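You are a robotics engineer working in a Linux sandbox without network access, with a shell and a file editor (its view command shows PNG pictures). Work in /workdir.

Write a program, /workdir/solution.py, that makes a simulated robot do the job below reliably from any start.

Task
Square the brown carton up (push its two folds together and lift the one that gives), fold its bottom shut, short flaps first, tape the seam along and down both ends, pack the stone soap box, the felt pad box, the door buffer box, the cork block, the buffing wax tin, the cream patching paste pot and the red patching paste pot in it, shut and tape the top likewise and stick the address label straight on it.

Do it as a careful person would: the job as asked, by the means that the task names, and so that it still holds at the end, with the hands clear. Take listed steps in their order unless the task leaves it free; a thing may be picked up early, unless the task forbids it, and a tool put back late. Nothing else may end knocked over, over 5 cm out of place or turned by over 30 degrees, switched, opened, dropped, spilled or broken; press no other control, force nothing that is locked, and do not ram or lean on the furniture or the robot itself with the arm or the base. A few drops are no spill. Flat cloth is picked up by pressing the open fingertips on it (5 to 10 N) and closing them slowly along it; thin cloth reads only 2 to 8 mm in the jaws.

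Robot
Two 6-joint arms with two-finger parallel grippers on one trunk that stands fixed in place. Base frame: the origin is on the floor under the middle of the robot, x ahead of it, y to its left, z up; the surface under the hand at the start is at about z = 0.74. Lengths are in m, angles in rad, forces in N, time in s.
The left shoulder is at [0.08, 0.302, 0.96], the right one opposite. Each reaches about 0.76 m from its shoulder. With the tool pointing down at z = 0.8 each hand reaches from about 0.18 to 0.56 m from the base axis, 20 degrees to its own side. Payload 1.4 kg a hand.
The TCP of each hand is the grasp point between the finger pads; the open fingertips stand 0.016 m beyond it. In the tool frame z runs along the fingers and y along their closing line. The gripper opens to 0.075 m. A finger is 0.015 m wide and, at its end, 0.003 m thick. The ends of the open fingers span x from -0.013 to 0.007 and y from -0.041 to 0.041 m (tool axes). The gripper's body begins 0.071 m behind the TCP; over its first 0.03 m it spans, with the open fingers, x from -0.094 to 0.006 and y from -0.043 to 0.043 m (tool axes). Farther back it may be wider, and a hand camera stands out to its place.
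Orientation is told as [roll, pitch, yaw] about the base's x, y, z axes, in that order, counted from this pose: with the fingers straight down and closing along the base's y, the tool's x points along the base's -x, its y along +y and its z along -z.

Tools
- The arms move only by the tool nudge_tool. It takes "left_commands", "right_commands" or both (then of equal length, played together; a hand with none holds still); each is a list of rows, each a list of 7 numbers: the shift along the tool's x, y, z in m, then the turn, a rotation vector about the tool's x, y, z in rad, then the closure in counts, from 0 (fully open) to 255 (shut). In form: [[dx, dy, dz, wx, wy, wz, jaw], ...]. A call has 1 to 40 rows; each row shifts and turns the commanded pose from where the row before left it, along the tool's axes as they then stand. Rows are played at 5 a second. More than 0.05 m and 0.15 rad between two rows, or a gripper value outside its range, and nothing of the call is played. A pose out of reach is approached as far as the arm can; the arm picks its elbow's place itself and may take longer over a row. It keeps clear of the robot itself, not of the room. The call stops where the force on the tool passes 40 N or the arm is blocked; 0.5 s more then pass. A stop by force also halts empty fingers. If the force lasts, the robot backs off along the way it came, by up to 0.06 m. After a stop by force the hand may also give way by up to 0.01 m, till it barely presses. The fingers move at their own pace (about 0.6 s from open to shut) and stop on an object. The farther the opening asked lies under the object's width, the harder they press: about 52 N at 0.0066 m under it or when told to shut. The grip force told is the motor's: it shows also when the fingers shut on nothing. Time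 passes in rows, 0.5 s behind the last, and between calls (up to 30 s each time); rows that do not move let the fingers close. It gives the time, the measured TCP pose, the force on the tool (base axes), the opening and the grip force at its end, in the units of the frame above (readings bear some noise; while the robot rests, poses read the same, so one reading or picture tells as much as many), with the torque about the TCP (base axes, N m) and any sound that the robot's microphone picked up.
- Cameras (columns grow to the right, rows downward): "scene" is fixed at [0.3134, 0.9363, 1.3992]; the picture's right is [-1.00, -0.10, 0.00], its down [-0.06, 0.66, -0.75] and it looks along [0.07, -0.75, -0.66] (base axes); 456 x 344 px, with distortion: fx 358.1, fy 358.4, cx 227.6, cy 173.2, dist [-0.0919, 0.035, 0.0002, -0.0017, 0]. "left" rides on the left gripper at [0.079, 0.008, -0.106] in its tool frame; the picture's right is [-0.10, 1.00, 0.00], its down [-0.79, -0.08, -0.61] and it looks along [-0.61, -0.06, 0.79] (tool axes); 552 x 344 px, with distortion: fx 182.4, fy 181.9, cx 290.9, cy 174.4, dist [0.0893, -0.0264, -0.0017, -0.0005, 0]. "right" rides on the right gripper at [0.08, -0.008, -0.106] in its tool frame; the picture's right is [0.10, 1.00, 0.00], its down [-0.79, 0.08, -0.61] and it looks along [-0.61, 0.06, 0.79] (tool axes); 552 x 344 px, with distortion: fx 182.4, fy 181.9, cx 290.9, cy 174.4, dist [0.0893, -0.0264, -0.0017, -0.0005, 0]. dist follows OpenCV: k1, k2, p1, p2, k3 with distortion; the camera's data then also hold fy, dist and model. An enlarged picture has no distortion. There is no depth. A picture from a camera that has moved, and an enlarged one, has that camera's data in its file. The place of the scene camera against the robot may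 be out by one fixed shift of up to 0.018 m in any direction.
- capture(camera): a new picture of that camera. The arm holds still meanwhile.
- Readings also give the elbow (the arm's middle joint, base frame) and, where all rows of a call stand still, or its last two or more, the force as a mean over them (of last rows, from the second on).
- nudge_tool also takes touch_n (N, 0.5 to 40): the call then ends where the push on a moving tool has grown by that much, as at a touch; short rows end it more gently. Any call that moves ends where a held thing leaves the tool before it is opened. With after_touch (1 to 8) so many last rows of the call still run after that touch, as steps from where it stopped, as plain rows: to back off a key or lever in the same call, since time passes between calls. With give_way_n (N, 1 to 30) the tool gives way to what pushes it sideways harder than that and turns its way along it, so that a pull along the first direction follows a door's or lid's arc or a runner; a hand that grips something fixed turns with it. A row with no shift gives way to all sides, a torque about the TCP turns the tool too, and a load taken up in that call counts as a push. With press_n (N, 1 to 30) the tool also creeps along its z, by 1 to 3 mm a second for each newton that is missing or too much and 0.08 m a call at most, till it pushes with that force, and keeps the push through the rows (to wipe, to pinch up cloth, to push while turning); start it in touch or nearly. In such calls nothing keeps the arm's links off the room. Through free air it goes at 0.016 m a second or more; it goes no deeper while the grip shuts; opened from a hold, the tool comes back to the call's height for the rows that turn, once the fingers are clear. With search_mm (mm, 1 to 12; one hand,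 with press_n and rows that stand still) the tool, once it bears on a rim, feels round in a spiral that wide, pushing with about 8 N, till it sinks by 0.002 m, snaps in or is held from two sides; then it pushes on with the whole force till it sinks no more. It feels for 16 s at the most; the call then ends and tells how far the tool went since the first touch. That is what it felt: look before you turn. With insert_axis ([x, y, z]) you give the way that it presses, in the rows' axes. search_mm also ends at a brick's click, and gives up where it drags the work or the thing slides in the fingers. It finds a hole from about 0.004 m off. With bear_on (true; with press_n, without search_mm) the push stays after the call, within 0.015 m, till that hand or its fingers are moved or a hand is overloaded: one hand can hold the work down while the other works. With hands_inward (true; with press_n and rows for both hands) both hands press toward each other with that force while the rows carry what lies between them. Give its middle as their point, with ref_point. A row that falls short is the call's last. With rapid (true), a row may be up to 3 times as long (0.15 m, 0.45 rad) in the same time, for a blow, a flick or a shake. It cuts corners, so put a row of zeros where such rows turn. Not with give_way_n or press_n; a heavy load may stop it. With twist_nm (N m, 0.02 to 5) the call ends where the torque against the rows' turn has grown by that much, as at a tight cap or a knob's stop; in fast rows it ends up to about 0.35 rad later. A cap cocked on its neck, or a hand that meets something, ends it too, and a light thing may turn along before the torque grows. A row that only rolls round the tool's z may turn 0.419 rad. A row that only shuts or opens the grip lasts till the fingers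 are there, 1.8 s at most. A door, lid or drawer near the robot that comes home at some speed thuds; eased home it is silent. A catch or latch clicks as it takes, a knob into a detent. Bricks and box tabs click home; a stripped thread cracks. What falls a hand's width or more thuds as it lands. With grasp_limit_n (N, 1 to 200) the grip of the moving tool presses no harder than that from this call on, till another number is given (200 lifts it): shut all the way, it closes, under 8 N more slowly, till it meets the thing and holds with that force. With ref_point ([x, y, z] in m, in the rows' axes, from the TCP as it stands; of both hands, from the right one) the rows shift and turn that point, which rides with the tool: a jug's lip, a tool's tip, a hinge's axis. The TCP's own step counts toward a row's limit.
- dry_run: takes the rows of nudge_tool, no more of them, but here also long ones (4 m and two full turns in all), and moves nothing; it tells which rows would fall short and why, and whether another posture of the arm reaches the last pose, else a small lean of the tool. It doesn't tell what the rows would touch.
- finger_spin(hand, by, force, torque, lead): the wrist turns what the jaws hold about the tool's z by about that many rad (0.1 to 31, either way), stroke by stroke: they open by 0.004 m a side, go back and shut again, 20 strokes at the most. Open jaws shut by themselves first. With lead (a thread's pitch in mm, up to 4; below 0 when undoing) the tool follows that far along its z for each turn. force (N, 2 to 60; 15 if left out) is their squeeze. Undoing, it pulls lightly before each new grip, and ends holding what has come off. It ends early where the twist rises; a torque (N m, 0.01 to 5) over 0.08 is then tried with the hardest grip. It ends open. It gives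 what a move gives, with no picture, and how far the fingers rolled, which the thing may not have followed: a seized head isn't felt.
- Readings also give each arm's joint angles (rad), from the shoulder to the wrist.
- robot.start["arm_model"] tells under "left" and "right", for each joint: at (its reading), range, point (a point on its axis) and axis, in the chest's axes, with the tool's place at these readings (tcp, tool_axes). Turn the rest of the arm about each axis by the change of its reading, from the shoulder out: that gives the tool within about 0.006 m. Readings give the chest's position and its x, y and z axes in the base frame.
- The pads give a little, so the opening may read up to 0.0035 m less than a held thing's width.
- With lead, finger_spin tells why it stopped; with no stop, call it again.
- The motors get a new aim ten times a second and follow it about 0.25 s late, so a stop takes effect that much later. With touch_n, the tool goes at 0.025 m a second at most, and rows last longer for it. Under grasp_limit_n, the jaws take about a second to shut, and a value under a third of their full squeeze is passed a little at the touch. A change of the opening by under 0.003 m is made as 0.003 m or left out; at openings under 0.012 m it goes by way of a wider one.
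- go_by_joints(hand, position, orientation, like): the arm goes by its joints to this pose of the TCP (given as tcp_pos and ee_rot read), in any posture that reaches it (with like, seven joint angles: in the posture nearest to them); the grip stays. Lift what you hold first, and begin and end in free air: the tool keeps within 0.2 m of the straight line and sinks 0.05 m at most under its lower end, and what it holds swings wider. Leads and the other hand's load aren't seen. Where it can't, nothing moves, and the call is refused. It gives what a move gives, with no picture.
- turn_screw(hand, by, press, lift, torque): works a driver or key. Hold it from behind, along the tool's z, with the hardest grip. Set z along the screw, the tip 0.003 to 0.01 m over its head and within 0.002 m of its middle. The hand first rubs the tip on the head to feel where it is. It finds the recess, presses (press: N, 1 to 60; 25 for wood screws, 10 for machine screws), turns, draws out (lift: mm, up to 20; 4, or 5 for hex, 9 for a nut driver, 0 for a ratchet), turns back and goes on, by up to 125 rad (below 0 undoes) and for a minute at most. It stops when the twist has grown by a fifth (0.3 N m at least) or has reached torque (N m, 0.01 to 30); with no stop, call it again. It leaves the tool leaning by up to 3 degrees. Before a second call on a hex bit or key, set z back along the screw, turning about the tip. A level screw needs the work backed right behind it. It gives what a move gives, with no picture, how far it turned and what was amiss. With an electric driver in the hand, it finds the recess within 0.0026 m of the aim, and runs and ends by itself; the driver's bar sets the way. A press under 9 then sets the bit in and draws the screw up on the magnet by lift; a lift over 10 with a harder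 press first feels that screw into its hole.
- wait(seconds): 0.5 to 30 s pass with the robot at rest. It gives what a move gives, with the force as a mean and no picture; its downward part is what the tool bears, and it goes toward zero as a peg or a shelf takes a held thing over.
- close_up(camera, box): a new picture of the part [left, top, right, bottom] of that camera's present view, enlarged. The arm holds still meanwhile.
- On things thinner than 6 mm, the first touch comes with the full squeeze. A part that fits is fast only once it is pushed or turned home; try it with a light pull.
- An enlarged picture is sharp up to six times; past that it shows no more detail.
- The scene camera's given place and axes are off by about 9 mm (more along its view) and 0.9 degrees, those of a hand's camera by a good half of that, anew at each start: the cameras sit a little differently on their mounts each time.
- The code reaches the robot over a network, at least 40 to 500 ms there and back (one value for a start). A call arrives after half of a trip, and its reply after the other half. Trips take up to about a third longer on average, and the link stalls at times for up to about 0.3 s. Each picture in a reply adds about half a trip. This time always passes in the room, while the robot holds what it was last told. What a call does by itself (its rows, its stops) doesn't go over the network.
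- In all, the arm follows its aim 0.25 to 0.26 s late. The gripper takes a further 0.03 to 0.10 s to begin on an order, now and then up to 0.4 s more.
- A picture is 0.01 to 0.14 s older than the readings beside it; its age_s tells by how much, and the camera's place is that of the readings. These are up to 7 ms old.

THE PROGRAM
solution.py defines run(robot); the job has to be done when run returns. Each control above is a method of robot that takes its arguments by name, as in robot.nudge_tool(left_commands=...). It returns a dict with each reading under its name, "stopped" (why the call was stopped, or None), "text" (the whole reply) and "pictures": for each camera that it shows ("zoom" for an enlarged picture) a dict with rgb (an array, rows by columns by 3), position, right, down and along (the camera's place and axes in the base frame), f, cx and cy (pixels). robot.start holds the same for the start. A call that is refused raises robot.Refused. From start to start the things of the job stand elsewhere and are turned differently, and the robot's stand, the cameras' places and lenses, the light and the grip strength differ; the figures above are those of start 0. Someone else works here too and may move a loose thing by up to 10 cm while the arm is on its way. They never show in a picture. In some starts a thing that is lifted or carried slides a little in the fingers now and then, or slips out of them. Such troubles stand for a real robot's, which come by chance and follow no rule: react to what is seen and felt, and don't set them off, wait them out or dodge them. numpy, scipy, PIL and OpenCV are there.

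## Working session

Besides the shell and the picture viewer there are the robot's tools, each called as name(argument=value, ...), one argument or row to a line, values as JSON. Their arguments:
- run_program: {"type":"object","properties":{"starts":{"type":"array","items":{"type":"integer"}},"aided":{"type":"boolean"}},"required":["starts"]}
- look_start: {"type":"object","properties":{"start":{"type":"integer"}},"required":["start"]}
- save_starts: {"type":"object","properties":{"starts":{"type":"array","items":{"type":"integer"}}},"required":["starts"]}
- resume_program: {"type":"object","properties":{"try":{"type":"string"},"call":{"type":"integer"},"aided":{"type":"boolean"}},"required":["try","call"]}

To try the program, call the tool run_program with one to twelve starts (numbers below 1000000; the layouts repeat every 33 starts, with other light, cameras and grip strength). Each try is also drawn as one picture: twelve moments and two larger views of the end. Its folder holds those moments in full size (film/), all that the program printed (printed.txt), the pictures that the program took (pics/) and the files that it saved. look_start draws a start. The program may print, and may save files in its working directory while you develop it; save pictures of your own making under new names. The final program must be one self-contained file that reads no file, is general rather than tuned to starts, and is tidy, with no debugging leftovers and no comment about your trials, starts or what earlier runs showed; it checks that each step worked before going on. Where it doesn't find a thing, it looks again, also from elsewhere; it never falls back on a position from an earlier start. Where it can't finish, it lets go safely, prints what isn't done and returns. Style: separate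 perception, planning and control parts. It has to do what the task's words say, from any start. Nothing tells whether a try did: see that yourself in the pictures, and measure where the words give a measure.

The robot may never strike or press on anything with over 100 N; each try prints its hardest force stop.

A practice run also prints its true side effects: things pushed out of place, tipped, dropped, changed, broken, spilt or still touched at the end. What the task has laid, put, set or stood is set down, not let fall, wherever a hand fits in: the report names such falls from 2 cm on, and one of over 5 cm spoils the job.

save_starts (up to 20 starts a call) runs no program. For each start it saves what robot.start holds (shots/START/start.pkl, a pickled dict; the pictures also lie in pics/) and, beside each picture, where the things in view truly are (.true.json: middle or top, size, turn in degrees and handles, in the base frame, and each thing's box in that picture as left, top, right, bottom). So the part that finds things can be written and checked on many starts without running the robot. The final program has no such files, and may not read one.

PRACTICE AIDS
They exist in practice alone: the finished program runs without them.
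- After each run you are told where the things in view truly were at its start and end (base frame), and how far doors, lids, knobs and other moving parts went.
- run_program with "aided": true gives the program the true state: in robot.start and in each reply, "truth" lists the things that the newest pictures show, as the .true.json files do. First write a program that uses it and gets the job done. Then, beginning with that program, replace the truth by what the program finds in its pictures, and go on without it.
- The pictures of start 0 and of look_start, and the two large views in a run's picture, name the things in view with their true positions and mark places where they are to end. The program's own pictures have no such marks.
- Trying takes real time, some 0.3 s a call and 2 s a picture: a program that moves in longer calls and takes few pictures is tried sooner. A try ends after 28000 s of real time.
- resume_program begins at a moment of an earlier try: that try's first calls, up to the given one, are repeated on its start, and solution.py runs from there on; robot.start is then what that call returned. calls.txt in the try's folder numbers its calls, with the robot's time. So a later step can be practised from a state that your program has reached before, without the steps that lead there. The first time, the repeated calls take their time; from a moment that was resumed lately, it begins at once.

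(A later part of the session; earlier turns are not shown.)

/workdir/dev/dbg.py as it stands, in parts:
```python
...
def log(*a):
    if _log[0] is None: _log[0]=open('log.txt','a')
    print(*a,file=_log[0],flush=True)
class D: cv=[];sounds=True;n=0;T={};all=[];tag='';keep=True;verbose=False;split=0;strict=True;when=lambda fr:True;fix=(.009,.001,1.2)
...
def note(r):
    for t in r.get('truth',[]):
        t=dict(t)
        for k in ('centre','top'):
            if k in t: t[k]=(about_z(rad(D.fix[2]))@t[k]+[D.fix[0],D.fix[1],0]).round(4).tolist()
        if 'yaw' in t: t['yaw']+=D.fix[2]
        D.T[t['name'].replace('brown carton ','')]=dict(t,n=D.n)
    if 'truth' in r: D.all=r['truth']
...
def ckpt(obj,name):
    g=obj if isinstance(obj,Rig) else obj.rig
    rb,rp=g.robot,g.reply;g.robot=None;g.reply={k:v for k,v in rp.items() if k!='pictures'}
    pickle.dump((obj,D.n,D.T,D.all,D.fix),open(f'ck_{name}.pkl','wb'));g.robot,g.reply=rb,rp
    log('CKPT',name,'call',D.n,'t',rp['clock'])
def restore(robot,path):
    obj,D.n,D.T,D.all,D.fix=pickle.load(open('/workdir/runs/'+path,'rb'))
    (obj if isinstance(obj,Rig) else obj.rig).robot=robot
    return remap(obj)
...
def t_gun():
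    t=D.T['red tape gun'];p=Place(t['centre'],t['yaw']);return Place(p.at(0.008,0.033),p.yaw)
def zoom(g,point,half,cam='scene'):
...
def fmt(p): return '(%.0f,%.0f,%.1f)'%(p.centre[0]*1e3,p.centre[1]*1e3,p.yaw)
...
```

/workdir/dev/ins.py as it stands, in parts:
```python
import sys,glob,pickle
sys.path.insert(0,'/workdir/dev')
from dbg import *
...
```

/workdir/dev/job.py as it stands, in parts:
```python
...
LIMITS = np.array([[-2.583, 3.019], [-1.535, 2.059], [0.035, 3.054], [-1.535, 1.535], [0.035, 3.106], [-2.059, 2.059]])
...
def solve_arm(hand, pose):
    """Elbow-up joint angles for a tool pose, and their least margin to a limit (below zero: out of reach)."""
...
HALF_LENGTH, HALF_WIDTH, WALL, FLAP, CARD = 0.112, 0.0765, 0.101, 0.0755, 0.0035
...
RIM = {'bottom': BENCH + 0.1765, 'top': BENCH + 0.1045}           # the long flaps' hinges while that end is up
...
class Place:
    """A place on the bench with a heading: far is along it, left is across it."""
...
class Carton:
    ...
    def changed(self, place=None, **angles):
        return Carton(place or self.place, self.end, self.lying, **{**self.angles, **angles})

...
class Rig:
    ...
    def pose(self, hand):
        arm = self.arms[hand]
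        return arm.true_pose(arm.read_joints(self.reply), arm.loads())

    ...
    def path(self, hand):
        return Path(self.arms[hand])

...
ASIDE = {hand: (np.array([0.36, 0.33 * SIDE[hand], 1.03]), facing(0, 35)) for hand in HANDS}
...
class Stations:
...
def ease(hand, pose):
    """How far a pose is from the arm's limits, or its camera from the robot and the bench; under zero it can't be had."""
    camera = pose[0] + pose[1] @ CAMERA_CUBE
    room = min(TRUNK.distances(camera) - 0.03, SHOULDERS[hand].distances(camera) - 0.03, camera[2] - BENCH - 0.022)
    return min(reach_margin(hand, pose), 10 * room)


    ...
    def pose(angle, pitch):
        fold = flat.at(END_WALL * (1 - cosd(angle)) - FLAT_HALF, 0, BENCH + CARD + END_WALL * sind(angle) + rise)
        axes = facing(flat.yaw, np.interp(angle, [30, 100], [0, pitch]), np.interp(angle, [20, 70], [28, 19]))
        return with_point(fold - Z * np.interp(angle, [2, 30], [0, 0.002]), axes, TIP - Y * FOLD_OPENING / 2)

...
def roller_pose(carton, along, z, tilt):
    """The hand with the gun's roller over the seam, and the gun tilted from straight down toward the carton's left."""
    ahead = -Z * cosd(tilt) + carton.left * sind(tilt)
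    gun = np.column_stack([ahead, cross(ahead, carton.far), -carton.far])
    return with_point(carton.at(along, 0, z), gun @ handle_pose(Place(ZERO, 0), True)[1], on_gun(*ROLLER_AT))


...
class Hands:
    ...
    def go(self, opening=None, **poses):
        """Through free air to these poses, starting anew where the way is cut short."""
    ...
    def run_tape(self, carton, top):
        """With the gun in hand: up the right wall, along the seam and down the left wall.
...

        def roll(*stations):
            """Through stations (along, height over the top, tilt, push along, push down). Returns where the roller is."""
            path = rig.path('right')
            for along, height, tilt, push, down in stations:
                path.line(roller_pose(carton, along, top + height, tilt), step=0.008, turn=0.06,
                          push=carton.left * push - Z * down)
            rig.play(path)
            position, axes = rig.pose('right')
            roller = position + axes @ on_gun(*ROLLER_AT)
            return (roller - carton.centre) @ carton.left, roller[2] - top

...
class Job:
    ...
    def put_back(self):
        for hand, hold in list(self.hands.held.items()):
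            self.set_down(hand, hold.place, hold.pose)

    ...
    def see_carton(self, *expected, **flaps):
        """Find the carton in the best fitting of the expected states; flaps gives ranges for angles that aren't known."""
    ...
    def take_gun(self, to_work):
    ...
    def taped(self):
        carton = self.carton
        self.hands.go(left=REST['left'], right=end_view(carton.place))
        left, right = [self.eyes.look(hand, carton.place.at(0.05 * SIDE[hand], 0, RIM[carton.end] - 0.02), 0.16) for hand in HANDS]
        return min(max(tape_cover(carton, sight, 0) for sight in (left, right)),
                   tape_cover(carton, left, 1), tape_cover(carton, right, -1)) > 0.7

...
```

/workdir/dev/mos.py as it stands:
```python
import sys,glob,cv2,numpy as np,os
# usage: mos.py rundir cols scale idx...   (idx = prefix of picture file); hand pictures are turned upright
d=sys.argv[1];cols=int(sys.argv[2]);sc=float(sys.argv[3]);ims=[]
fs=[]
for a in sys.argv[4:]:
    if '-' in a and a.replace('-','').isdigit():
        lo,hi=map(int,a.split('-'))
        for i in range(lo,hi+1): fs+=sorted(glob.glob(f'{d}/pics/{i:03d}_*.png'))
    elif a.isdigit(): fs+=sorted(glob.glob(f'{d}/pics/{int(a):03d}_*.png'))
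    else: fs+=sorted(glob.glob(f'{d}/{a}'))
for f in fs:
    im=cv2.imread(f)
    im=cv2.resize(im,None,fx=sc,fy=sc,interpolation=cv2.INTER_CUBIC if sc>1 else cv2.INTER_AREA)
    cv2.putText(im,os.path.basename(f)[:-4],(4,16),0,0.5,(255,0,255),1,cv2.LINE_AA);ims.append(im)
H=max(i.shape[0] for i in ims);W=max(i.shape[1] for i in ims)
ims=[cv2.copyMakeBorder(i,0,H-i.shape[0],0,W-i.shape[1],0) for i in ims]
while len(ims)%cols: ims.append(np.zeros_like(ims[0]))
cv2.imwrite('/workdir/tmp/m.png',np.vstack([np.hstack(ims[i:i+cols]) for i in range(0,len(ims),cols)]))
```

```bash
cd /workdir; cat > dev/q.sh <<'E'
#!/bin/bash
for d in /workdir/runs/${1}_*; do echo "== ${d##*/}"
grep -E -A0 "FAILED|STOP|margin|ston\(|SEARCH|found|SPOIL|push_folds|raise_walls|see<bend bottom lying|tug|thud|lift.*False|cover|label_lies|NOTE$2" $d/log.txt | cut -c1-200; cat $d/printed.txt; done
E
chmod +x dev/q.sh; dev/q.sh 102
```

```text
== 102_start74
#102 push_folds 0.0 True z-1.8 [-1 -1 -1] s353 [ 4  9 11] s321 W=50.9 |[466, 82, 743] y-86 t0
SPOIL raise 90
#106 t=219 see<raise_walls bottom lying (453,50,-2.3) s-60 0.52/e0.27/v0.89 0.96/e0.60/v0.89 err(64,2,-0.5) W=29.2 |[457, 114, 742] y-93 t0
#116 t=277 see<bend bottom lying (452,50,-1.9) s-68 0.45/e0.21/v0.87 0.89/e0.47/v0.83 err(68,3,-0.9) W=21.1 |[457, 118, 742] y-93 t0
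#126 t=333 see<bend bottom lying (452,32,-0.3) s-68 0.43/e0.23/v0.87 0.94/e0.53/v0.82 err(69,1,-0.6) W=20.9 |[454, 101, 742] y-91 t0
#136 t=389 see<bend bottom lying (450,16,1.2) s-68 0.47/e0.24/v0.88 1.04/e0.59/v0.83 err(68,3,-0.0) W=21.0 |[452, 84, 742] y-89 t0
#146 t=445 see<bend bottom lying (452,2,1.9) s-68 0.47/e0.23/v0.90 1.01/e0.57/v0.84 err(69,3,0.2) W=20.4 |[452, 71, 742] y-88 t0
FAILED 2 square_up Trouble("the carton doesn't stay square") 
== 102_start75
#86 SEARCH cork block
#89  found True (689,244,-54.7)
--
#127 push_folds -0.0013 False z-0.9 [-2 27 12] s307 W=2.0 |[472, 28, 742] y-91 t0
--
#142 push_folds -0.0013 True z-0.3 [ 4 -1  1] s352 [ 6 10 12] s320 W=51.7 |[468, 51, 742] y-89 t0
#150 t=282 see<raise_walls bottom lying (466,44,1.8) s4 0.79/e0.63/v0.94 err(-3,1,0.2) |[467, 41, 742] y-88 t0
--
SPOIL bottom left
--
#249 cover [1.0, 1.0, 1.0, 1.0]
--
ston(-60,-34,7 y-6 t0) felt(19,-40,6 y-1 t5) door(75,33,8 y-2 t0) cork(-70,40,7 y10 t0) buff(4,35,4 y65 t0) patc(10,-40,38 y38 t5) patc(8,32,34 y83 t0)
--
#482 cover [1.0, 1.0, 1.0, 1.0]
--
#505 label_lies 0.31/v1.00 d51,-1
--
#539 label_lies 1.14/v1.00 d3,-0
== 102_start76
#68 SEARCH cork block
#71  found True (707,362,-77.2)
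--
#86 push_folds -0.0013 False z-0.4 [-1 27 11] s306 W=2.0 |[457, 65, 742] y-90 t0
--
#96 push_folds -0.0013 True z0.4 [ 1 -2 -1] s351 [ 5 14 15] s318 W=53.5 |[458, 66, 742] y-89 t0
SPOIL raise 50
#100 t=196 see<raise_walls bottom lying (446,8,-4.7) s-76 0.46/e0.23/v0.89 1.03/e0.55/v0.81 err(73,3,0.2) W=12.3 |[454, 81, 742] y-94 t0
#110 t=252 see<bend bottom lying (446,-20,-3.0) s-74 0.46/e0.23/v0.89 0.95/e0.47/v0.77 err(75,1,0.5) W=13.2 |[450, 55, 742] y-92 t0
#120 t=306 see<bend bottom lying (443,-45,-2.3) s-76 0.50/e0.26/v0.90 1.07/e0.58/v0.80 err(73,1,-0.2) W=13.3 |[448, 29, 742] y-92 t0
#130 t=362 see<bend bottom lying (443,-69,-2.4) s-76 0.50/e0.26/v0.91 0.99/e0.55/v0.81 err(74,2,-0.1) W=13.4 |[448, 5, 742] y-92 t0
#140 t=415 see<bend bottom lying (444,5,-1.9) s2 0.73/e0.62/v0.92 err(-2,2,0.4) |[446, 3, 742] y-91 t0
--
#229 cover [0.0, 0.95, 1.0, 1.0]
--
#325 SEARCH cork block
#328  found True (687,343,-53.2)
--
#355 SEARCH cork block
#358  found True (693,339,-52.4)
--
  STOP #365 carry_good:2352 stopped in row 11 (left hand): the force on the tool passed its limit at 40 N (the readings are from after the stop); the commanded pose is now the me
--
#369 SEARCH cork block
#372  found True (720,339,125.8)
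--
#386 SEARCH cork block
#389  found True (714,339,-56.0)
--
#403 SEARCH cork block
#406  found True (742,339,125.1)
--
#410 SEARCH cork block
#413  found True (791,337,119.8)
--
#423 tug
#423 SEARCH cork block
  STOP #427 search:2278 stopped in row 2 (left hand): the force on the tool passed its limit at 40 N (the readings are from after the stop); the commanded pose is now the mea
--
#443  found False (731,334,119.8)
FAILED 7 pack Trouble("the cork block can't be found") 
== 102_start78
#67 SEARCH cream patching paste pot
#70  found True (644,319,0.0)
--
#90 push_folds 0.0 True z-2.3 [1 2 0] s349 [ 8 13 11] s317 W=51.5 |[468, 82, 743] y-91 t1
#98 t=186 see<raise_walls bottom lying (465,79,-0.8) s4 0.75/e0.61/v0.92 err(-4,2,0.8) |[468, 75, 742] y-90 t0
--
  STOP #160 run_tape:2083 stopped in row 2 (right hand): the arm was blocked; the commanded pose is now the measured one
--
#206 cover [0.0, 1.0, 0.0, 1.0]
--
#242 cover [0.0, 1.0, 0.0, 1.0]
FAILED 5 tape Trouble("the tape doesn't lie along the seam and down both ends") 
```

```bash
cd /workdir; awk '/CKPT 04/{f=1} f' runs/102_start78/log.txt | cut -c1-220; head -2 runs/102_start78/log.txt | cut -c1-300;  echo; head -12 runs/102_start76/log.txt | cut -c1-300; awk '/#32[0-9]/{f=1} f' runs/102_start76/log.txt | cut -c1-200; ls runs/102_start78/v | grep png | tail -32 | tr '\n' ' '
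```

```text
CKPT 04 call 150 t 311.5
#153 still gun 0.95/v0.82 (366,-402,70.5) d3,-0 z0
#157 lift gun True w22
  STOP #160 run_tape:2083 stopped in row 2 (right hand): the arm was blocked; the commanded pose is now the measured one
#160 t=339     L[380,19,1004] e[0,0,0] F[0,-1,0] w50 R[577,-149,1035] e[0,0,0] F[0,0,-1] w22 bbf=52 fbf=52 lbf=92 |[389,-92,866] y-40 t90
#160 back_off
#170 t=359 see<lay_tape bottom  (441,-36,48.4) l92 r92 f55 n55 0.56/e0.54/v0.97 0.58/e0.52/v0.89 err(4,-0,1.5) bbf=52 fbf=52 lbf=92 |[389, -92, 866] y-40 t90
#173 still gun 0.98/v0.84 (369,-404,70.4) d4,-0 z0
#177 lift gun True w22
    #192 heard snap
    #195 heard snap
#203 t=446 see<lay_tape bottom  (439,-34,48.8) l92 r92 f90 n90 0.59/e0.57/v0.97 0.49/e0.46/v0.90 err(1,-0,1.1) lbf=92 rbf=93 |[389, -92, 866] y-40 t90
#206 cover [0.0, 1.0, 0.0, 1.0]
#209 still gun 1.01/v0.78 (375,-396,70.1) d10,-0 z0
#213 lift gun True w22
    #228 heard snap
    #231 heard snap
#239 t=534 see<lay_tape bottom  (437,-29,47.9) l92 r92 f90 n90 0.57/e0.55/v0.97 0.46/e0.44/v0.90 err(-4,-2,2.1) lbf=92 rbf=93 |[390, -92, 866] y-40 t90
#242 cover [0.0, 1.0, 0.0, 1.0]
FAILED 5 tape Trouble("the tape doesn't lie along the seam and down both ends") 
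#243 back_off
fix [-0.0134 -0.0028 -0.0317] res [0. 1. 1. 1. 1. 4.]
label(542,-416,0.0) gun(522,-256,6.7) stone(368,301,-67.5) red p(491,314,0.0) buffi(372,486,0.0) door (567,360,-87.3) cork (547,463,-38.6) felt (656,380,-20.9) flat(471,27,0.1) cream(702,243,0.0) bench (278,-5,-0.4)

fix [-0.0106 -0.0015  2.5285] res [1. 1. 0. 2. 2. 1.]
gun(584,-181,9.6) label(543,-360,-35.7) stone(506,526,-21.1) felt (476,613,-90.8) door (468,397,-6.4) red p(370,446,0.0) buffi(377,370,0.0) cork (675,267,109.4) cream(541,421,0.0) flat(438,86,6.5) bench (329,65,2.5)
CKPT 00 call 50 t 65.9
#52 still gun 1.17/v0.84 (586,-182,9.0) d2,-1 z0
#57 lift gun True w22
#63 still gun 1.17/v0.83 (426,-499,30.4) d4,0 z0
#68 still cork bloc 0.14/v1.00 (698,252,117.2) d28,8 z0
#68 SEARCH cork block
#71  found True (707,362,-77.2)
CKPT 01 call 71 t 134.5
#74 still flat 0.82/v0.77 (438,89,7.3) d3,1 z0
#79 still flat 1.16/v0.81 (456,6,-0.1) d21,-0 z0
#321 t=851 see<move_good top  (455,31,23.5) l-51 r-51 0.70/e0.54/v0.98 err(1,1,-0.0) ltf=-52 rtf=-50 |[525, 63, 792] y-66 t90
#325 still cork bloc 0.63/v0.96 (691,352,-55.2) d19,22 z4
#325 SEARCH cork block
#328  found True (687,343,-53.2)
#334 t=873 see<move_good top  (460,27,22.8) l-51 r-51 0.43/e0.34/v0.96 0.43/e0.34/v0.96 0.66/e0.56/v0.93 err(7,-3,0.7) ltf=-52 rtf=-50 |[525, 63, 792] y-66 t90
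#338 still cork bloc 0.73/v0.83 (723,314,-50.1) d46,3 z16
#344 t=888 see<move_good top  (461,26,22.5) l-51 r-51 0.44/e0.30/v0.96 0.44/e0.30/v0.96 0.69/e0.58/v0.91 err(8,-3,1.0) ltf=-52 rtf=-50 |[525, 63, 792] y-66 t90
#348 still cork bloc 0.76/v1.00 (703,322,-48.4) d22,2 z12
#351 t=900 see<move_good top  (452,31,23.7) l-51 r-51 0.69/e0.55/v0.98 err(0,4,-0.2) ltf=-52 rtf=-50 |[525, 63, 792] y-66 t90
#355 still cork bloc 0.63/v0.89 (718,331,-51.3) d17,-3 z4
#355 SEARCH cork block
#358  found True (693,339,-52.4)
#364 t=922 see<move_good top  (460,26,22.8) l-51 r-51 0.48/e0.34/v0.90 0.48/e0.34/v0.90 0.69/e0.58/v0.90 err(8,-2,0.7) ltf=-52 rtf=-50 |[525, 63, 792] y-66 t90
  STOP #365 carry_good:2352 stopped in row 11 (left hand): the force on the tool passed its limit at 40 N (the readings are from after the stop); the commanded pose is now the me
#365 t=927     L[689,351,807] e[0,0,0] F[1,1,3] w70 ltf=-52 rtf=-50 |[525,63,792] y-66 t90
#369 still cork bloc 0.64/v0.94 (714,341,-51.3) d21,1 z0
#369 SEARCH cork block
#372  found True (720,339,125.8)
#378 t=946 see<move_good top  (461,26,22.8) l-51 r-51 0.38/e0.28/v0.97 0.38/e0.28/v0.97 0.65/e0.54/v0.92 err(8,-3,0.7) ltf=-52 rtf=-50 |[525, 63, 792] y-66 t90
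#382 still cork bloc 0.74/v1.00 (727,339,124.7) d7,-1 z8
#386 still cork bloc 0.57/v1.00 (712,350,134.0) d19,9 z-4
#386 SEARCH cork block
#389  found True (714,339,-56.0)
#395 t=971 see<move_good top  (460,27,22.6) l-51 r-51 0.38/e0.29/v0.98 0.38/e0.30/v0.97 0.65/e0.55/v0.94 err(7,-3,1.0) ltf=-52 rtf=-50 |[525, 63, 792] y-66 t90
#399 still cork bloc 0.73/v0.83 (757,305,-40.2) d54,16 z8
#403 still cork bloc 0.65/v0.89 (729,343,-46.7) d47,-7 z4
#403 SEARCH cork block
#406  found True (742,339,125.1)
#410 still cork bloc 0.62/v1.00 (736,328,141.9) d13,17 z4
#410 SEARCH cork block
#413  found True (791,337,119.8)
#419 t=1008 see<move_good top  (459,27,22.9) l-51 r-51 0.34/e0.27/v0.97 0.34/e0.27/v0.97 0.67/e0.57/v0.94 err(6,-1,0.7) ltf=-52 rtf=-50 |[525, 63, 792] y-66 t90
#423 tug
#423 SEARCH cork block
  STOP #427 search:2278 stopped in row 2 (left hand): the force on the tool passed its limit at 40 N (the readings are from after the stop); the commanded pose is now the mea
#427 t=1032     L[579,322,950] e[0,0,0] F[1,0,-2] w3 ltf=-52 rtf=-50 |[525,63,792] y-66 t90
#443  found False (731,334,119.8)
FAILED 7 pack Trouble("the cork block can't be found") 
#444 back_off
067_l_still_th.png 070_l_search.png 072_l_still_th.png 073_r_still_th.png 077_l_still_th.png 078_r_still_th.png 082_l_still_th.png 083_r_still_th.png 097_lz_see_cart.png 098_rz_see_cart.png 106_lz_see_cart.png 107_rz_see_cart.png 123_lz_see_cart.png 124_rz_see_cart.png 132_lz_see_cart.png 133_rz_see_cart.png 149_lz_see_cart.png 150_rz_see_cart.png 153_r_still_th.png 169_lz_see_cart.png 170_rz_see_cart.png 173_r_still_th.png 202_lz_see_cart.png 203_rz_see_cart.png 205_lz_taped.png 206_rz_taped.png 209_r_still_th.png 238_lz_see_cart.png 239_rz_see_cart.png 241_lz_taped.png 242_rz_taped.png 243_s_run.png 
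```

```bash
cd /workdir; python3 dev/mos.py runs/102_start78 3 0.8 'v/1[6-9]*.png' 'v/20[0-9]*.png'
```

```text
(no output)
```

View /workdir/tmp/m.png

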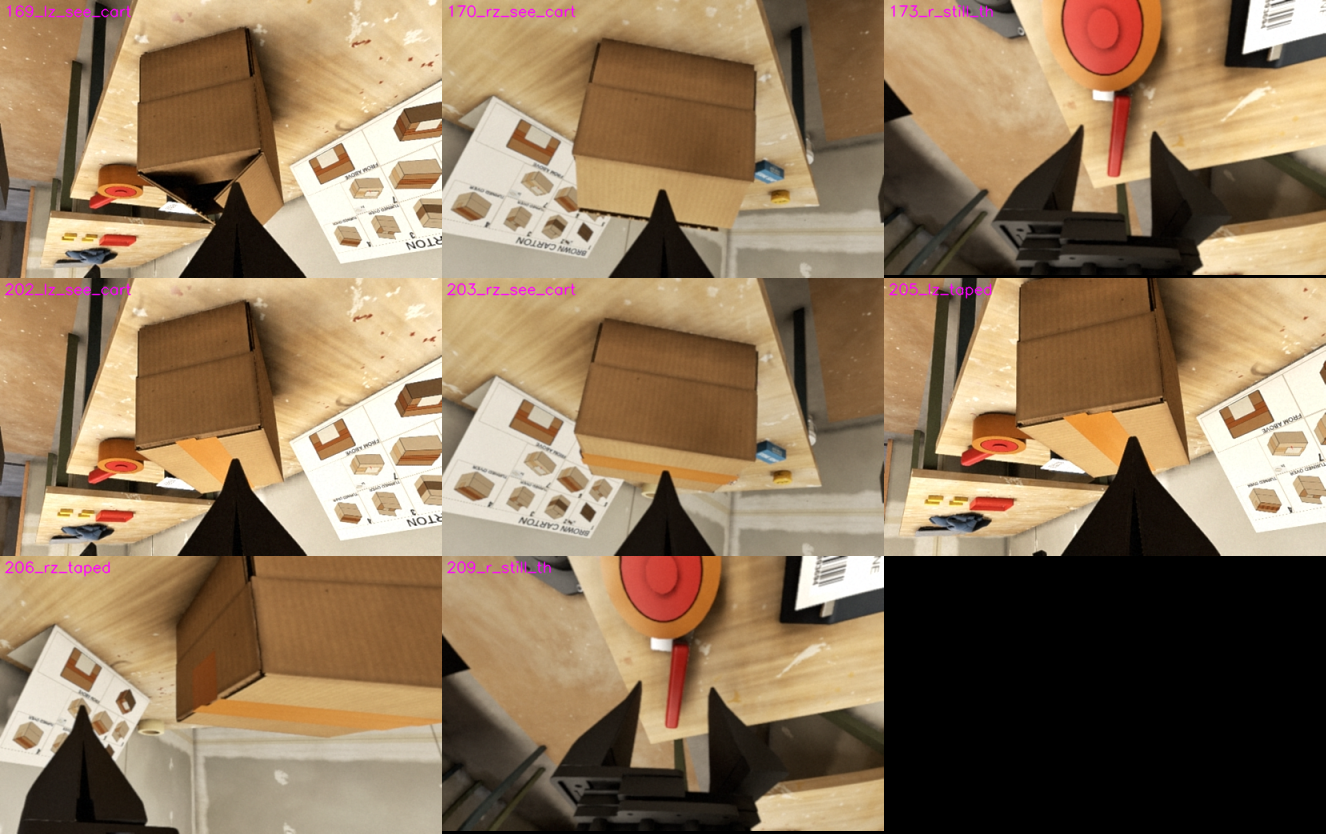

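```bash
cd /workdir; cat > solution.py <<'E'
import sys; sys.path.insert(0,'/workdir/dev')
from dbg import *
def run(robot):
    j=restore(robot,'102_start78/ck_04.pkl')
    D.verbose=('roll',);D.split=1;D.when=lambda fr:fr.f_locals['stations'][0][0]>0.05
    j.hands.go(left=ASIDE['left']);j.take_gun(True);c=j.carton
    ckpt(j,'gun')
    r=j.rig.robot.capture(camera='scene');note(r);log(D.T['red tape gun'],j.rig.pose('right'))
    for _ in range(2):
        try: j.hands.run_tape(c.place,RIM['bottom']+CARD/2);break
        except Stopped: pass
    r=j.rig.robot.capture(camera='scene');note(r);log(D.T['red tape gun'],j.rig.pose('right'))
    j.put_back();j.see_carton(c.changed(far=90,near=90));j.taped()
E
sed -n '178,199p' runs/102_start78/calls.txt | tr '\n' ';'; grep -B3 -A3 'heard' runs/102_start7[56]/log.txt | grep 'heard\|lay_tape\|lift gun' | cut -c1-70
```

```text
178 381.0 s nudge_tool;179 383.6 s nudge_tool;180 384.6 s nudge_tool;181 385.7 s nudge_tool;182 388.5 s nudge_tool;183 390.5 s nudge_tool;184 392.9 s nudge_tool;185 395.3 s nudge_tool;186 397.9 s nudge_tool;187 403.7 s nudge_tool;188 411.9 s nudge_tool;189 413.3 s nudge_tool;190 415.7 s nudge_tool;191 416.9 s nudge_tool;192 419.8 s nudge_tool;193 421.2 s nudge_tool;194 425.7 s nudge_tool;195 427.9 s nudge_tool;196 433.6 s nudge_tool;197 434.6 s nudge_tool;198 435.6 s nudge_tool;199 437.4 s nudge_tool;runs/102_start75/log.txt-#220 lift gun True w22
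runs/102_start75/log.txt:    #237 heard snap
runs/102_start75/log.txt-#246 t=514 see<lay_tape bottom  (457,-22,52.0
runs/102_start75/log.txt-#453 lift gun True w22
runs/102_start75/log.txt:    #468 heard rip, snap, rip
runs/102_start75/log.txt:    #470 heard snap
runs/102_start75/log.txt-#479 t=996 see<lay_tape top  (446,-36,52.2) l
runs/102_start76/log.txt-#201 lift gun True w22
runs/102_start76/log.txt:    #218 heard snap
runs/102_start76/log.txt-#226 t=643 see<lay_tape bottom  (456,-30,51.7
```

resume_program(
  try="102_start78",
  call=150,
  aided=true,
)

```text
start 78: the program ran to its end; ended at 412 s after 53 calls; force stops 0; side effects: none; picture: runs/103_start78/film.png
truly, at the start (base frame, m): stone soap box middle [0.381, 0.304, 0.754], turned 113.0 degrees; brown carton inside top [0.44, 0.105, 0.818], turned -90.0 degrees; felt pad box middle [0.67, 0.384, 0.756], turned -21.0 degrees; door buffer box middle [0.581, 0.364, 0.752], turned -88.0 degrees; cork block middle [0.559, 0.467, 0.753], turned -127.0 degrees; buffing wax tin middle [0.385, 0.49, 0.755], turned 10.0 degrees; patching paste pot middle [0.721, 0.248, 0.76], turned 94.0 degrees; patching paste pot middle [0.505, 0.318, 0.76], turned -22.0 degrees; address label middle [0.56, -0.415, 0.815], turned -90.0 degrees; brown carton back bottom flap middle [0.396, -0.045, 0.751], turned to 0.0 degrees (shut 90.0, open 0.0); brown carton front bottom flap middle [0.396, 0.105, 0.742], turned to 0.0 degrees (shut 90.0, open 0.0); brown carton left bottom flap middle [0.4, 0.14, 0.748], turned to 0.0 degrees (shut 90.0, open 0.0); brown carton back wall middle [0.485, -0.045, 0.751], turned to 178.0 degrees (shut 90.0, open 0.0); brown carton left wall middle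 [0.485, 0.14, 0.748], turned to 2.0 degrees (shut 90.0, open 0.0); brown carton back top flap middle [0.574, -0.045, 0.751], turned to 0.0 degrees (shut 90.0, open 0.0); brown carton front top flap middle [0.574, 0.105, 0.742], turned to 0.0 degrees (shut 90.0, open 0.0)
truly, at the end (base frame, m): brown carton middle [0.402, -0.089, 0.866], turned -40.0 degrees; stone soap box middle [0.381, 0.304, 0.754], turned 113.0 degrees; brown carton inside top [0.452, -0.03, 0.911], turned -40.0 degrees; felt pad box middle [0.67, 0.384, 0.756], turned -21.0 degrees; door buffer box middle [0.581, 0.364, 0.752], turned -88.0 degrees; cork block middle [0.559, 0.467, 0.753], turned -127.0 degrees; buffing wax tin middle [0.385, 0.49, 0.755], turned 10.0 degrees; patching paste pot middle [0.657, 0.321, 0.76], turned 92.0 degrees; patching paste pot middle [0.505, 0.318, 0.76], turned -22.0 degrees; address label middle [0.56, -0.415, 0.815], turned -90.0 degrees; brown carton right wall middle [0.54, -0.105, 0.866], turned to 87.5 degrees (shut 90.0, open 0.0); brown carton right bottom flap middle [0.512, -0.079, 0.911], turned to 93.3 degrees (shut 90.0, open 0.0); brown carton left wall middle [0.369, 0.04, 0.866], turned to 87.5 degrees (shut 90.0, open 0.0); brown carton left bottom flap middle [0.397, 0.014, 0.912], turned to 92.2 degrees (shut 90.0, open 0.0); brown carton front bottom flap middle [0.427, -0.06, 0.917], turned to 90.3 degrees (shut 90.0, open 0.0); brown carton right top flap middle [0.54, -0.105, 0.782], turned to -0.0 degrees (shut 90.0, open 0.0)
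truly, parts that move: brown carton back bottom flap turns from 90 (shut) to 0 (open) degrees: 0 at the start, -1.9 to 90.4 on the way, 90.4 at the end; brown carton front bottom flap turns from 90 (shut) to 0 (open) degrees: 0 at the start, -1.5 to 90.4 on the way, 90.3 at the end; brown carton left bottom flap turns from 90 (shut) to 0 (open) degrees: 0 at the start, 0 to 151.7 on the way, 92.2 at the end; brown carton back wall turns from 90 (shut) to 0 (open) degrees: 178 at the start, 45 to 178 on the way, 92.5 at the end; brown carton left wall turns from 90 (shut) to 0 (open) degrees: 2 at the start, 2 to 135 on the way, 87.5 at the end; brown carton back top flap turns from 90 (shut) to 0 (open) degrees: 0 at the start, -0.5 to 1.4 on the way, 1 at the end; brown carton front top flap turns from 90 (shut) to 0 (open) degrees: 0 at the start, 0 to 2 on the way, 0.5 at the end; brown carton left top flap turns from 90 (shut) to 0 (open) degrees: 0 at the start, 0 to 0 on the way, -0 at the end
```

```bash
cd /workdir; cut -c1-250 runs/103_start78/log.txt
```

```text
#153 still gun 0.96/v0.82 (366,-401,70.5) d3,-0 z0
#156 lift gun True w22
CKPT gun call 156 t 325.6
{'name': 'red tape gun', 'centre': [0.3674, -0.442, 0.803], 'size': [0.307, 0.125, 0.058], 'yaw': np.float64(70.96828451925408), 'tilt': 0, 'foot_top_z': [0.773, 0.833], 'handles': [[0.367, -0.533, 0.803]], 'n': 156} (array([ 0.3636, -0.4882,  0.8036
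       [ 0.927 , -0.334 ,  0.1707],
       [ 0.1794, -0.0048, -0.9838]]))
   roller 103 0 8 None [ 1. -6.  0.]
   roller 108 -1 8 None [ 1. -6.  1.]
   roller 126 -12 -22 None [-0. -1. -2.]
   roller 121 -11 -17 None [ 0. -2. -7.]
   roller 121 -4 -7 None [ 0. -1. -8.]
   roller 121 -4 -2 None [ 2. -4. -7.]
   roller 126 -4 2 None [ 1. -5. -6.]
   roller 131 -4 5 None [ 1. -8. -6.]
   roller 134 0 3 None [ 0.  0. -1.]
   roller 134 -0 -6 None [ 1.  2. -0.]
   roller 135 -1 -12 None [ 1.  1. -1.]
#179 t=375 roll 117 -8 -8 R[256,132,1057] e[6,-7,-1] F[-4,5,-1] w22 lbf=92 |[389,-92,866] y-40 t90
   roller 117 -8 -14 None [-5.  3.  0.]
   roller 117 -7 -21 None [-5.  3. -0.]
   roller 116 -7 -28 rip [-5.  3. -0.]
   roller 116 -5 -35 None [-4.  4. -0.]
   roller 116 -5 -41 None [-6.  4.  0.]
   roller 117 -4 -47 rip [-6.  4.  0.]
   roller 116 -2 -54 None [-6.  3.  1.]
   roller 117 -1 -54 None [-2.  2. -1.]
   roller 120 1 -50 None [ 0. -7. -4.]
   roller 128 2 -53 None [-0. -8. -4.]
    #190 heard snap
{'name': 'red tape gun', 'centre': [0.6005, -0.1672, 1.162], 'size': [0.307, 0.125, 0.058], 'yaw': np.float64(113.96828451925408), 'tilt': 92, 'foot_top_z': [1.004, 1.32], 'handles': [[0.603, -0.159, 1.257]], 'n': 191} (array([ 0.5924, -0.1568,  1.20
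       [-0.0803,  0.6507,  0.755 ],
       [-0.9843,  0.0677, -0.1631]]))
#198 t=409 see<run bottom  (437,-30,47.9) l92 r92 f90 n90 0.57/e0.55/v0.97 err(-3,-2,2.0) lbf=92 rbf=93 |[389, -92, 866] y-40 t90
#201 cover [0.0, 1.0, 1.0, 1.0]
```

```bash
cd /workdir/dev; cat > t2.py <<'E'
from dbg import *
for c in (Place((0.445,-0.03),52),Place((0.455,-0.03),52),Place((0.44,-0.034),48.5),Place((0.457,-0.022),52),Place((0.445,-0.05),52),Place((0.445,-0.03),58),Place((0.445,-0.06),58),Place((0.445,-0.06),64)):
  for end in ('bottom','top'):
    top=RIM[end]
    o=[]
    for tilt in (-45,-49,-53,-57,-61):
        ps=[roller_pose(c,a,top+h,tilt) for a,h in ((.09,.012),(.125,.012),(.135,-.055),(.115,-.055))]
        e=[ease('right',p) for p in ps];i=np.argmin(e)
        o.append('%d:%.2f(%d)'%(tilt,e[i],i))
    q=np.degrees(solve_arm('right',roller_pose(c,.125,top-.055,-53))[0]).round()
    s=min(ease('right',roller_pose(c,a,top+h,0)) for a,h in ((-.155,-.055),(-.125,.014),(-.03,.012)))
    print(fmt(c),end,*o,q,'start %.2f'%s)
print(np.degrees(LIMITS).round().tolist())
E
python3 t2.py; grep -n -i 'blade\|snap' *.py | grep -v '^job.py' | head -20; grep -n 'def reach_margin' -A12 ../src/10_geometry.py
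```

```text
(445,-30,52.0) bottom -45:0.62(2) -49:0.55(2) -53:0.47(2) -57:0.39(2) -61:0.31(2) [ 83.  13. 130. -46. 129. -49.] start 0.72
(445,-30,52.0) top -45:0.24(2) -49:0.18(2) -53:0.12(2) -57:0.07(2) -61:0.02(2) [ 83.  26. 135. -63. 129. -49.] start 0.72
(455,-30,52.0) bottom -45:0.68(2) -49:0.61(2) -53:0.53(2) -57:0.45(2) -61:0.37(2) [ 81.  13. 130. -46. 127. -49.] start 0.72
(455,-30,52.0) top -45:0.34(2) -49:0.28(2) -53:0.22(2) -57:0.17(2) -61:0.12(2) [ 81.  27. 134. -63. 127. -49.] start 0.72
(440,-34,48.5) bottom -45:0.60(2) -49:0.53(2) -53:0.45(2) -57:0.38(2) -61:0.30(2) [ 83.  16. 126. -44. 133. -48.] start 0.77
(440,-34,48.5) top -45:0.21(2) -49:0.15(2) -53:0.09(2) -57:0.04(2) -61:-0.01(2) [ 83.  29. 130. -61. 133. -48.] start 0.77
(457,-22,52.0) bottom -45:0.70(2) -49:0.62(2) -53:0.54(2) -57:0.46(2) -61:0.38(2) [ 81.  15. 128. -45. 127. -49.] start 0.74
(457,-22,52.0) top -45:0.36(2) -49:0.30(2) -53:0.24(2) -57:0.19(2) -61:0.14(2) [ 81.  28. 132. -62. 127. -49.] start 0.74
(445,-50,52.0) bottom -45:0.62(2) -49:0.55(2) -53:0.47(2) -57:0.39(2) -61:0.31(2) [ 83.   9. 135. -47. 128. -49.] start 0.68
(445,-50,52.0) top -45:0.24(2) -49:0.18(2) -53:0.12(2) -57:0.07(2) -61:0.02(2) [ 83.  24. 140. -66. 128. -49.] start 0.68
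(445,-30,58.0) bottom -45:0.62(2) -49:0.54(2) -53:0.46(2) -57:0.38(2) -61:0.30(2) [ 83.   6. 139. -48. 123. -49.] start 0.63
(445,-30,58.0) top -45:0.24(2) -49:0.17(2) -53:0.11(2) -57:0.05(2) -61:-0.01(2) [ 83.  21. 144. -68. 123. -49.] start 0.63
(445,-60,58.0) bottom -45:0.52(3) -49:0.51(3) -53:0.46(2) -57:0.38(2) -61:0.30(2) [ 83.  -0. 146. -48. 122. -50.] start 0.57
(445,-60,58.0) top -45:0.24(2) -49:0.17(2) -53:0.11(2) -57:0.05(2) -61:-0.01(2) [ 83.  17. 151. -71. 122. -50.] start 0.57
(445,-60,64.0) bottom -45:0.41(3) -49:0.39(3) -53:0.37(3) -57:0.35(3) -61:0.30(2) [ 82.  -9. 153. -48. 116. -51.] start 0.49
(445,-60,64.0) top -45:0.26(2) -49:0.19(2) -53:0.12(2) -57:0.06(2) -61:-0.00(2) [ 82.  13. 159. -75. 116. -51.] start 0.49
[[-148.0, 173.0], [-88.0, 118.0], [2.0, 175.0], [-88.0, 88.0], [2.0, 178.0], [-118.0, 118.0]]
162:def reach_margin(hand, pose):
163-    return solve_arm(hand, pose)[1]
164-
165-
166-def joint_torques(hand, q, loads=()):
167-    """The moment about each joint of the arm's own weight, and that of forces [(force, tool point)] it exerts."""
168-    pivots, joint_axes, (tcp, axes) = chain(hand, q)
169-    masses = [(1, 1.47, (pivots[1] + pivots[2]) / 2), (2, 0.98, (pivots[2] + pivots[3]) / 2),
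170-              (3, 0.47, (pivots[3] + pivots[4]) / 2), (4, 0.4, pivots[4] + axes[:, 2] * 0.02),
171-              (5, 0.7, pivots[4] + axes @ [0.01, 0, 0.09])]
172-    weight = np.zeros(6)
173-    for j in range(1, 6):
174-        lever = sum(mass * (middle - pivots[j]) for link, mass, middle in masses if link >= j)
```

```bash
cd /workdir; grep -h 'roll 1[0-9][0-9] .* -[0-9]* R' runs/0[5-9]*/log.txt | head -0; for d in runs/0[4-9]*_* runs/1*_*; do if grep -q 'roll ' $d/log.txt 2>/dev/null; then echo -n "${d##*/} "; fi; done; echo; for d in runs/08[5-9]* runs/09[1-9]* runs/102*; do echo "${d##*/}: $(grep -E 'heard.*snap|lay_tape|see<tape' $d/log.txt | sed -E 's/.*heard //; s/.*see<[a-z_]* (top|bottom) *(\([^)]*\)).*/[\1 \2]/' | tr '\n' '|')"; done | grep snap | cut -c1-200
```

```text
066_start9 069_start9 070_start9 071_start9 079_start9 084_start33 084_start36 084_start39 084_start43 085_start44 085_start49 085_start55 087_start59 087_start60 087_start62 087_start65 089_start60 089_start62 089_start65 091_start60 091_start62 091_start65 092_start67 103_start78 
089_start60: snap|[bottom (435,-34,57.0)]|snap|[bottom (434,-34,56.9)]|
089_start62: snap|[bottom (439,-27,52.1)]|snap|[bottom (438,-24,52.1)]|
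089_start65: snap|[bottom (436,-28,53.2)]|snap|[bottom (436,-28,53.3)]|
091_start60: snap|[bottom (437,-35,55.7)]|
091_start62: snap|[bottom (431,-30,50.8)]|
091_start65: snap|[bottom (435,-30,54.1)]|snap, rip|rip, snap, rip|snap|[top (435,-36,49.3)]|
092_start67: snap|[bottom (443,-29,54.7)]|rip, snap, rip|snap|[top (442,-32,52.8)]|
092_start68: snap|[bottom (449,-31,56.2)]|
092_start69: snap|[bottom (447,-34,57.8)]|snap|[top (443,-33,52.4)]|
099_start70: snap|[bottom (444,-37,55.0)]|snap, rip|rip, snap, rip|snap|[top (444,-35,52.7)]|
099_start71: snap|[bottom (445,-28,52.7)]|rip, snap, rip|snap|[top (445,-33,53.0)]|
099_start72: snap|[bottom (431,-31,52.1)]|rip, snap, rip|snap|[top (437,-38,52.8)]|snap, rip|rip, snap, rip|snap|[top (438,-38,52.7)]|snap, rip|rip, snap, rip|snap|[top (437,-39,52.7)]|
102_start75: snap|[bottom (457,-22,52.0)]|rip, snap, rip|snap|[top (446,-36,52.2)]|
102_start76: snap|[bottom (456,-30,51.7)]|
102_start78: [bottom (441,-36,48.4)]|snap|snap|[bottom (439,-34,48.8)]|snap|snap|[bottom (437,-29,47.9)]|
```

```bash
cd /workdir; awk '/CKPT 08/{f=1} f' runs/099_start72/log.txt | head -24 | cut -c1-150; grep 'roll ' runs/092_start67/log.txt | cut -c1-110 | tail -22; python3 dev/mos.py runs/099_start72 3 0.8 'v/4*taped.png' 'v/5*taped.png'
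```

```text
CKPT 08 call 403 t 897.0
#406 still gun 1.00/v0.80 (279,-384,59.6) d7,-1 z0
#409 lift gun True w22
    #424 heard rip, snap, rip
    #426 heard snap
#434 t=986 see<lay_tape top  (437,-38,52.8) l90 r90 f90 n90 0.76/e0.61/v1.00 0.55/e0.45/v1.00 err(4,4,0.5) btf=90 ftf=90 ltf=92 rtf=90 |[482, 29, 792]
#437 cover [1.0, 1.0, 1.0, 0.29]
#440 still gun 1.00/v0.81 (283,-383,59.3) d5,-0 z0
#444 lift gun True w22
    #451 heard snap, rip
    #459 heard rip, snap, rip
    #461 heard snap
#469 t=1078 see<lay_tape top  (438,-38,52.7) l90 r90 f90 n90 0.76/e0.61/v1.00 0.55/e0.45/v1.00 err(3,3,0.6) btf=90 ltf=92 rtf=90 |[482, 28, 792] y-37 
#472 cover [1.0, 1.0, 1.0, 0.43]
#475 still gun 1.00/v0.78 (287,-378,58.7) d6,-1 z0
#478 lift gun True w22
    #485 heard snap, rip
    #493 heard rip, snap, rip
    #495 heard snap
#503 t=1170 see<lay_tape top  (437,-39,52.7) l90 r90 f90 n90 0.74/e0.60/v1.00 0.55/e0.45/v1.00 err(3,4,0.6) btf=90 ftf=90 ltf=91 rtf=90 |[482, 28, 792
#506 cover [1.0, 1.0, 1.0, 0.71]
CKPT 09 call 506 t 1174.7
#515 t=1196 see<slide top  (441,74,1.9) l90 r90 f90 n90 0.81/e0.62/v0.93 0.23/e0.12/v1.00 err(3,3,0.3) btf=90 ftf=90 ltf=91 rtf=90 |[520, 81, 792] y-8
#517 still gun 1.15/v0.84 (289,-384,57.5) d7,-1 z0
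#410 t=884 roll -119 -1 -56 R[573,-122,982] e[-3,2,-1] F[10,-3,-5] w22 btf=90 ftf=90 ltf=92 |[489,31,792] y-37
#434 t=924 roll 110 -9 7 R[256,106,1003] e[2,-8,-3] F[1,-6,0] w22 btf=90 ftf=90 ltf=92 |[489,31,792] y-37 t90
#438 t=930 roll 124 -8 -12 R[245,115,983] e[4,-8,-2] F[-5,6,-3] w22 btf=90 ftf=90 ltf=92 |[489,31,792] y-37 t9
#439 t=932 roll 124 -2 -55 R[247,115,941] e[-2,-2,3] F[-8,4,0] w22 btf=90 ftf=90 ltf=92 |[489,31,792] y-37 t90
#440 t=933 roll 130 -0 -53 R[244,119,945] e[2,-4,6] F[2,-6,-2] w22 btf=90 ftf=90 ltf=92 |[489,31,792] y-37 t90
```

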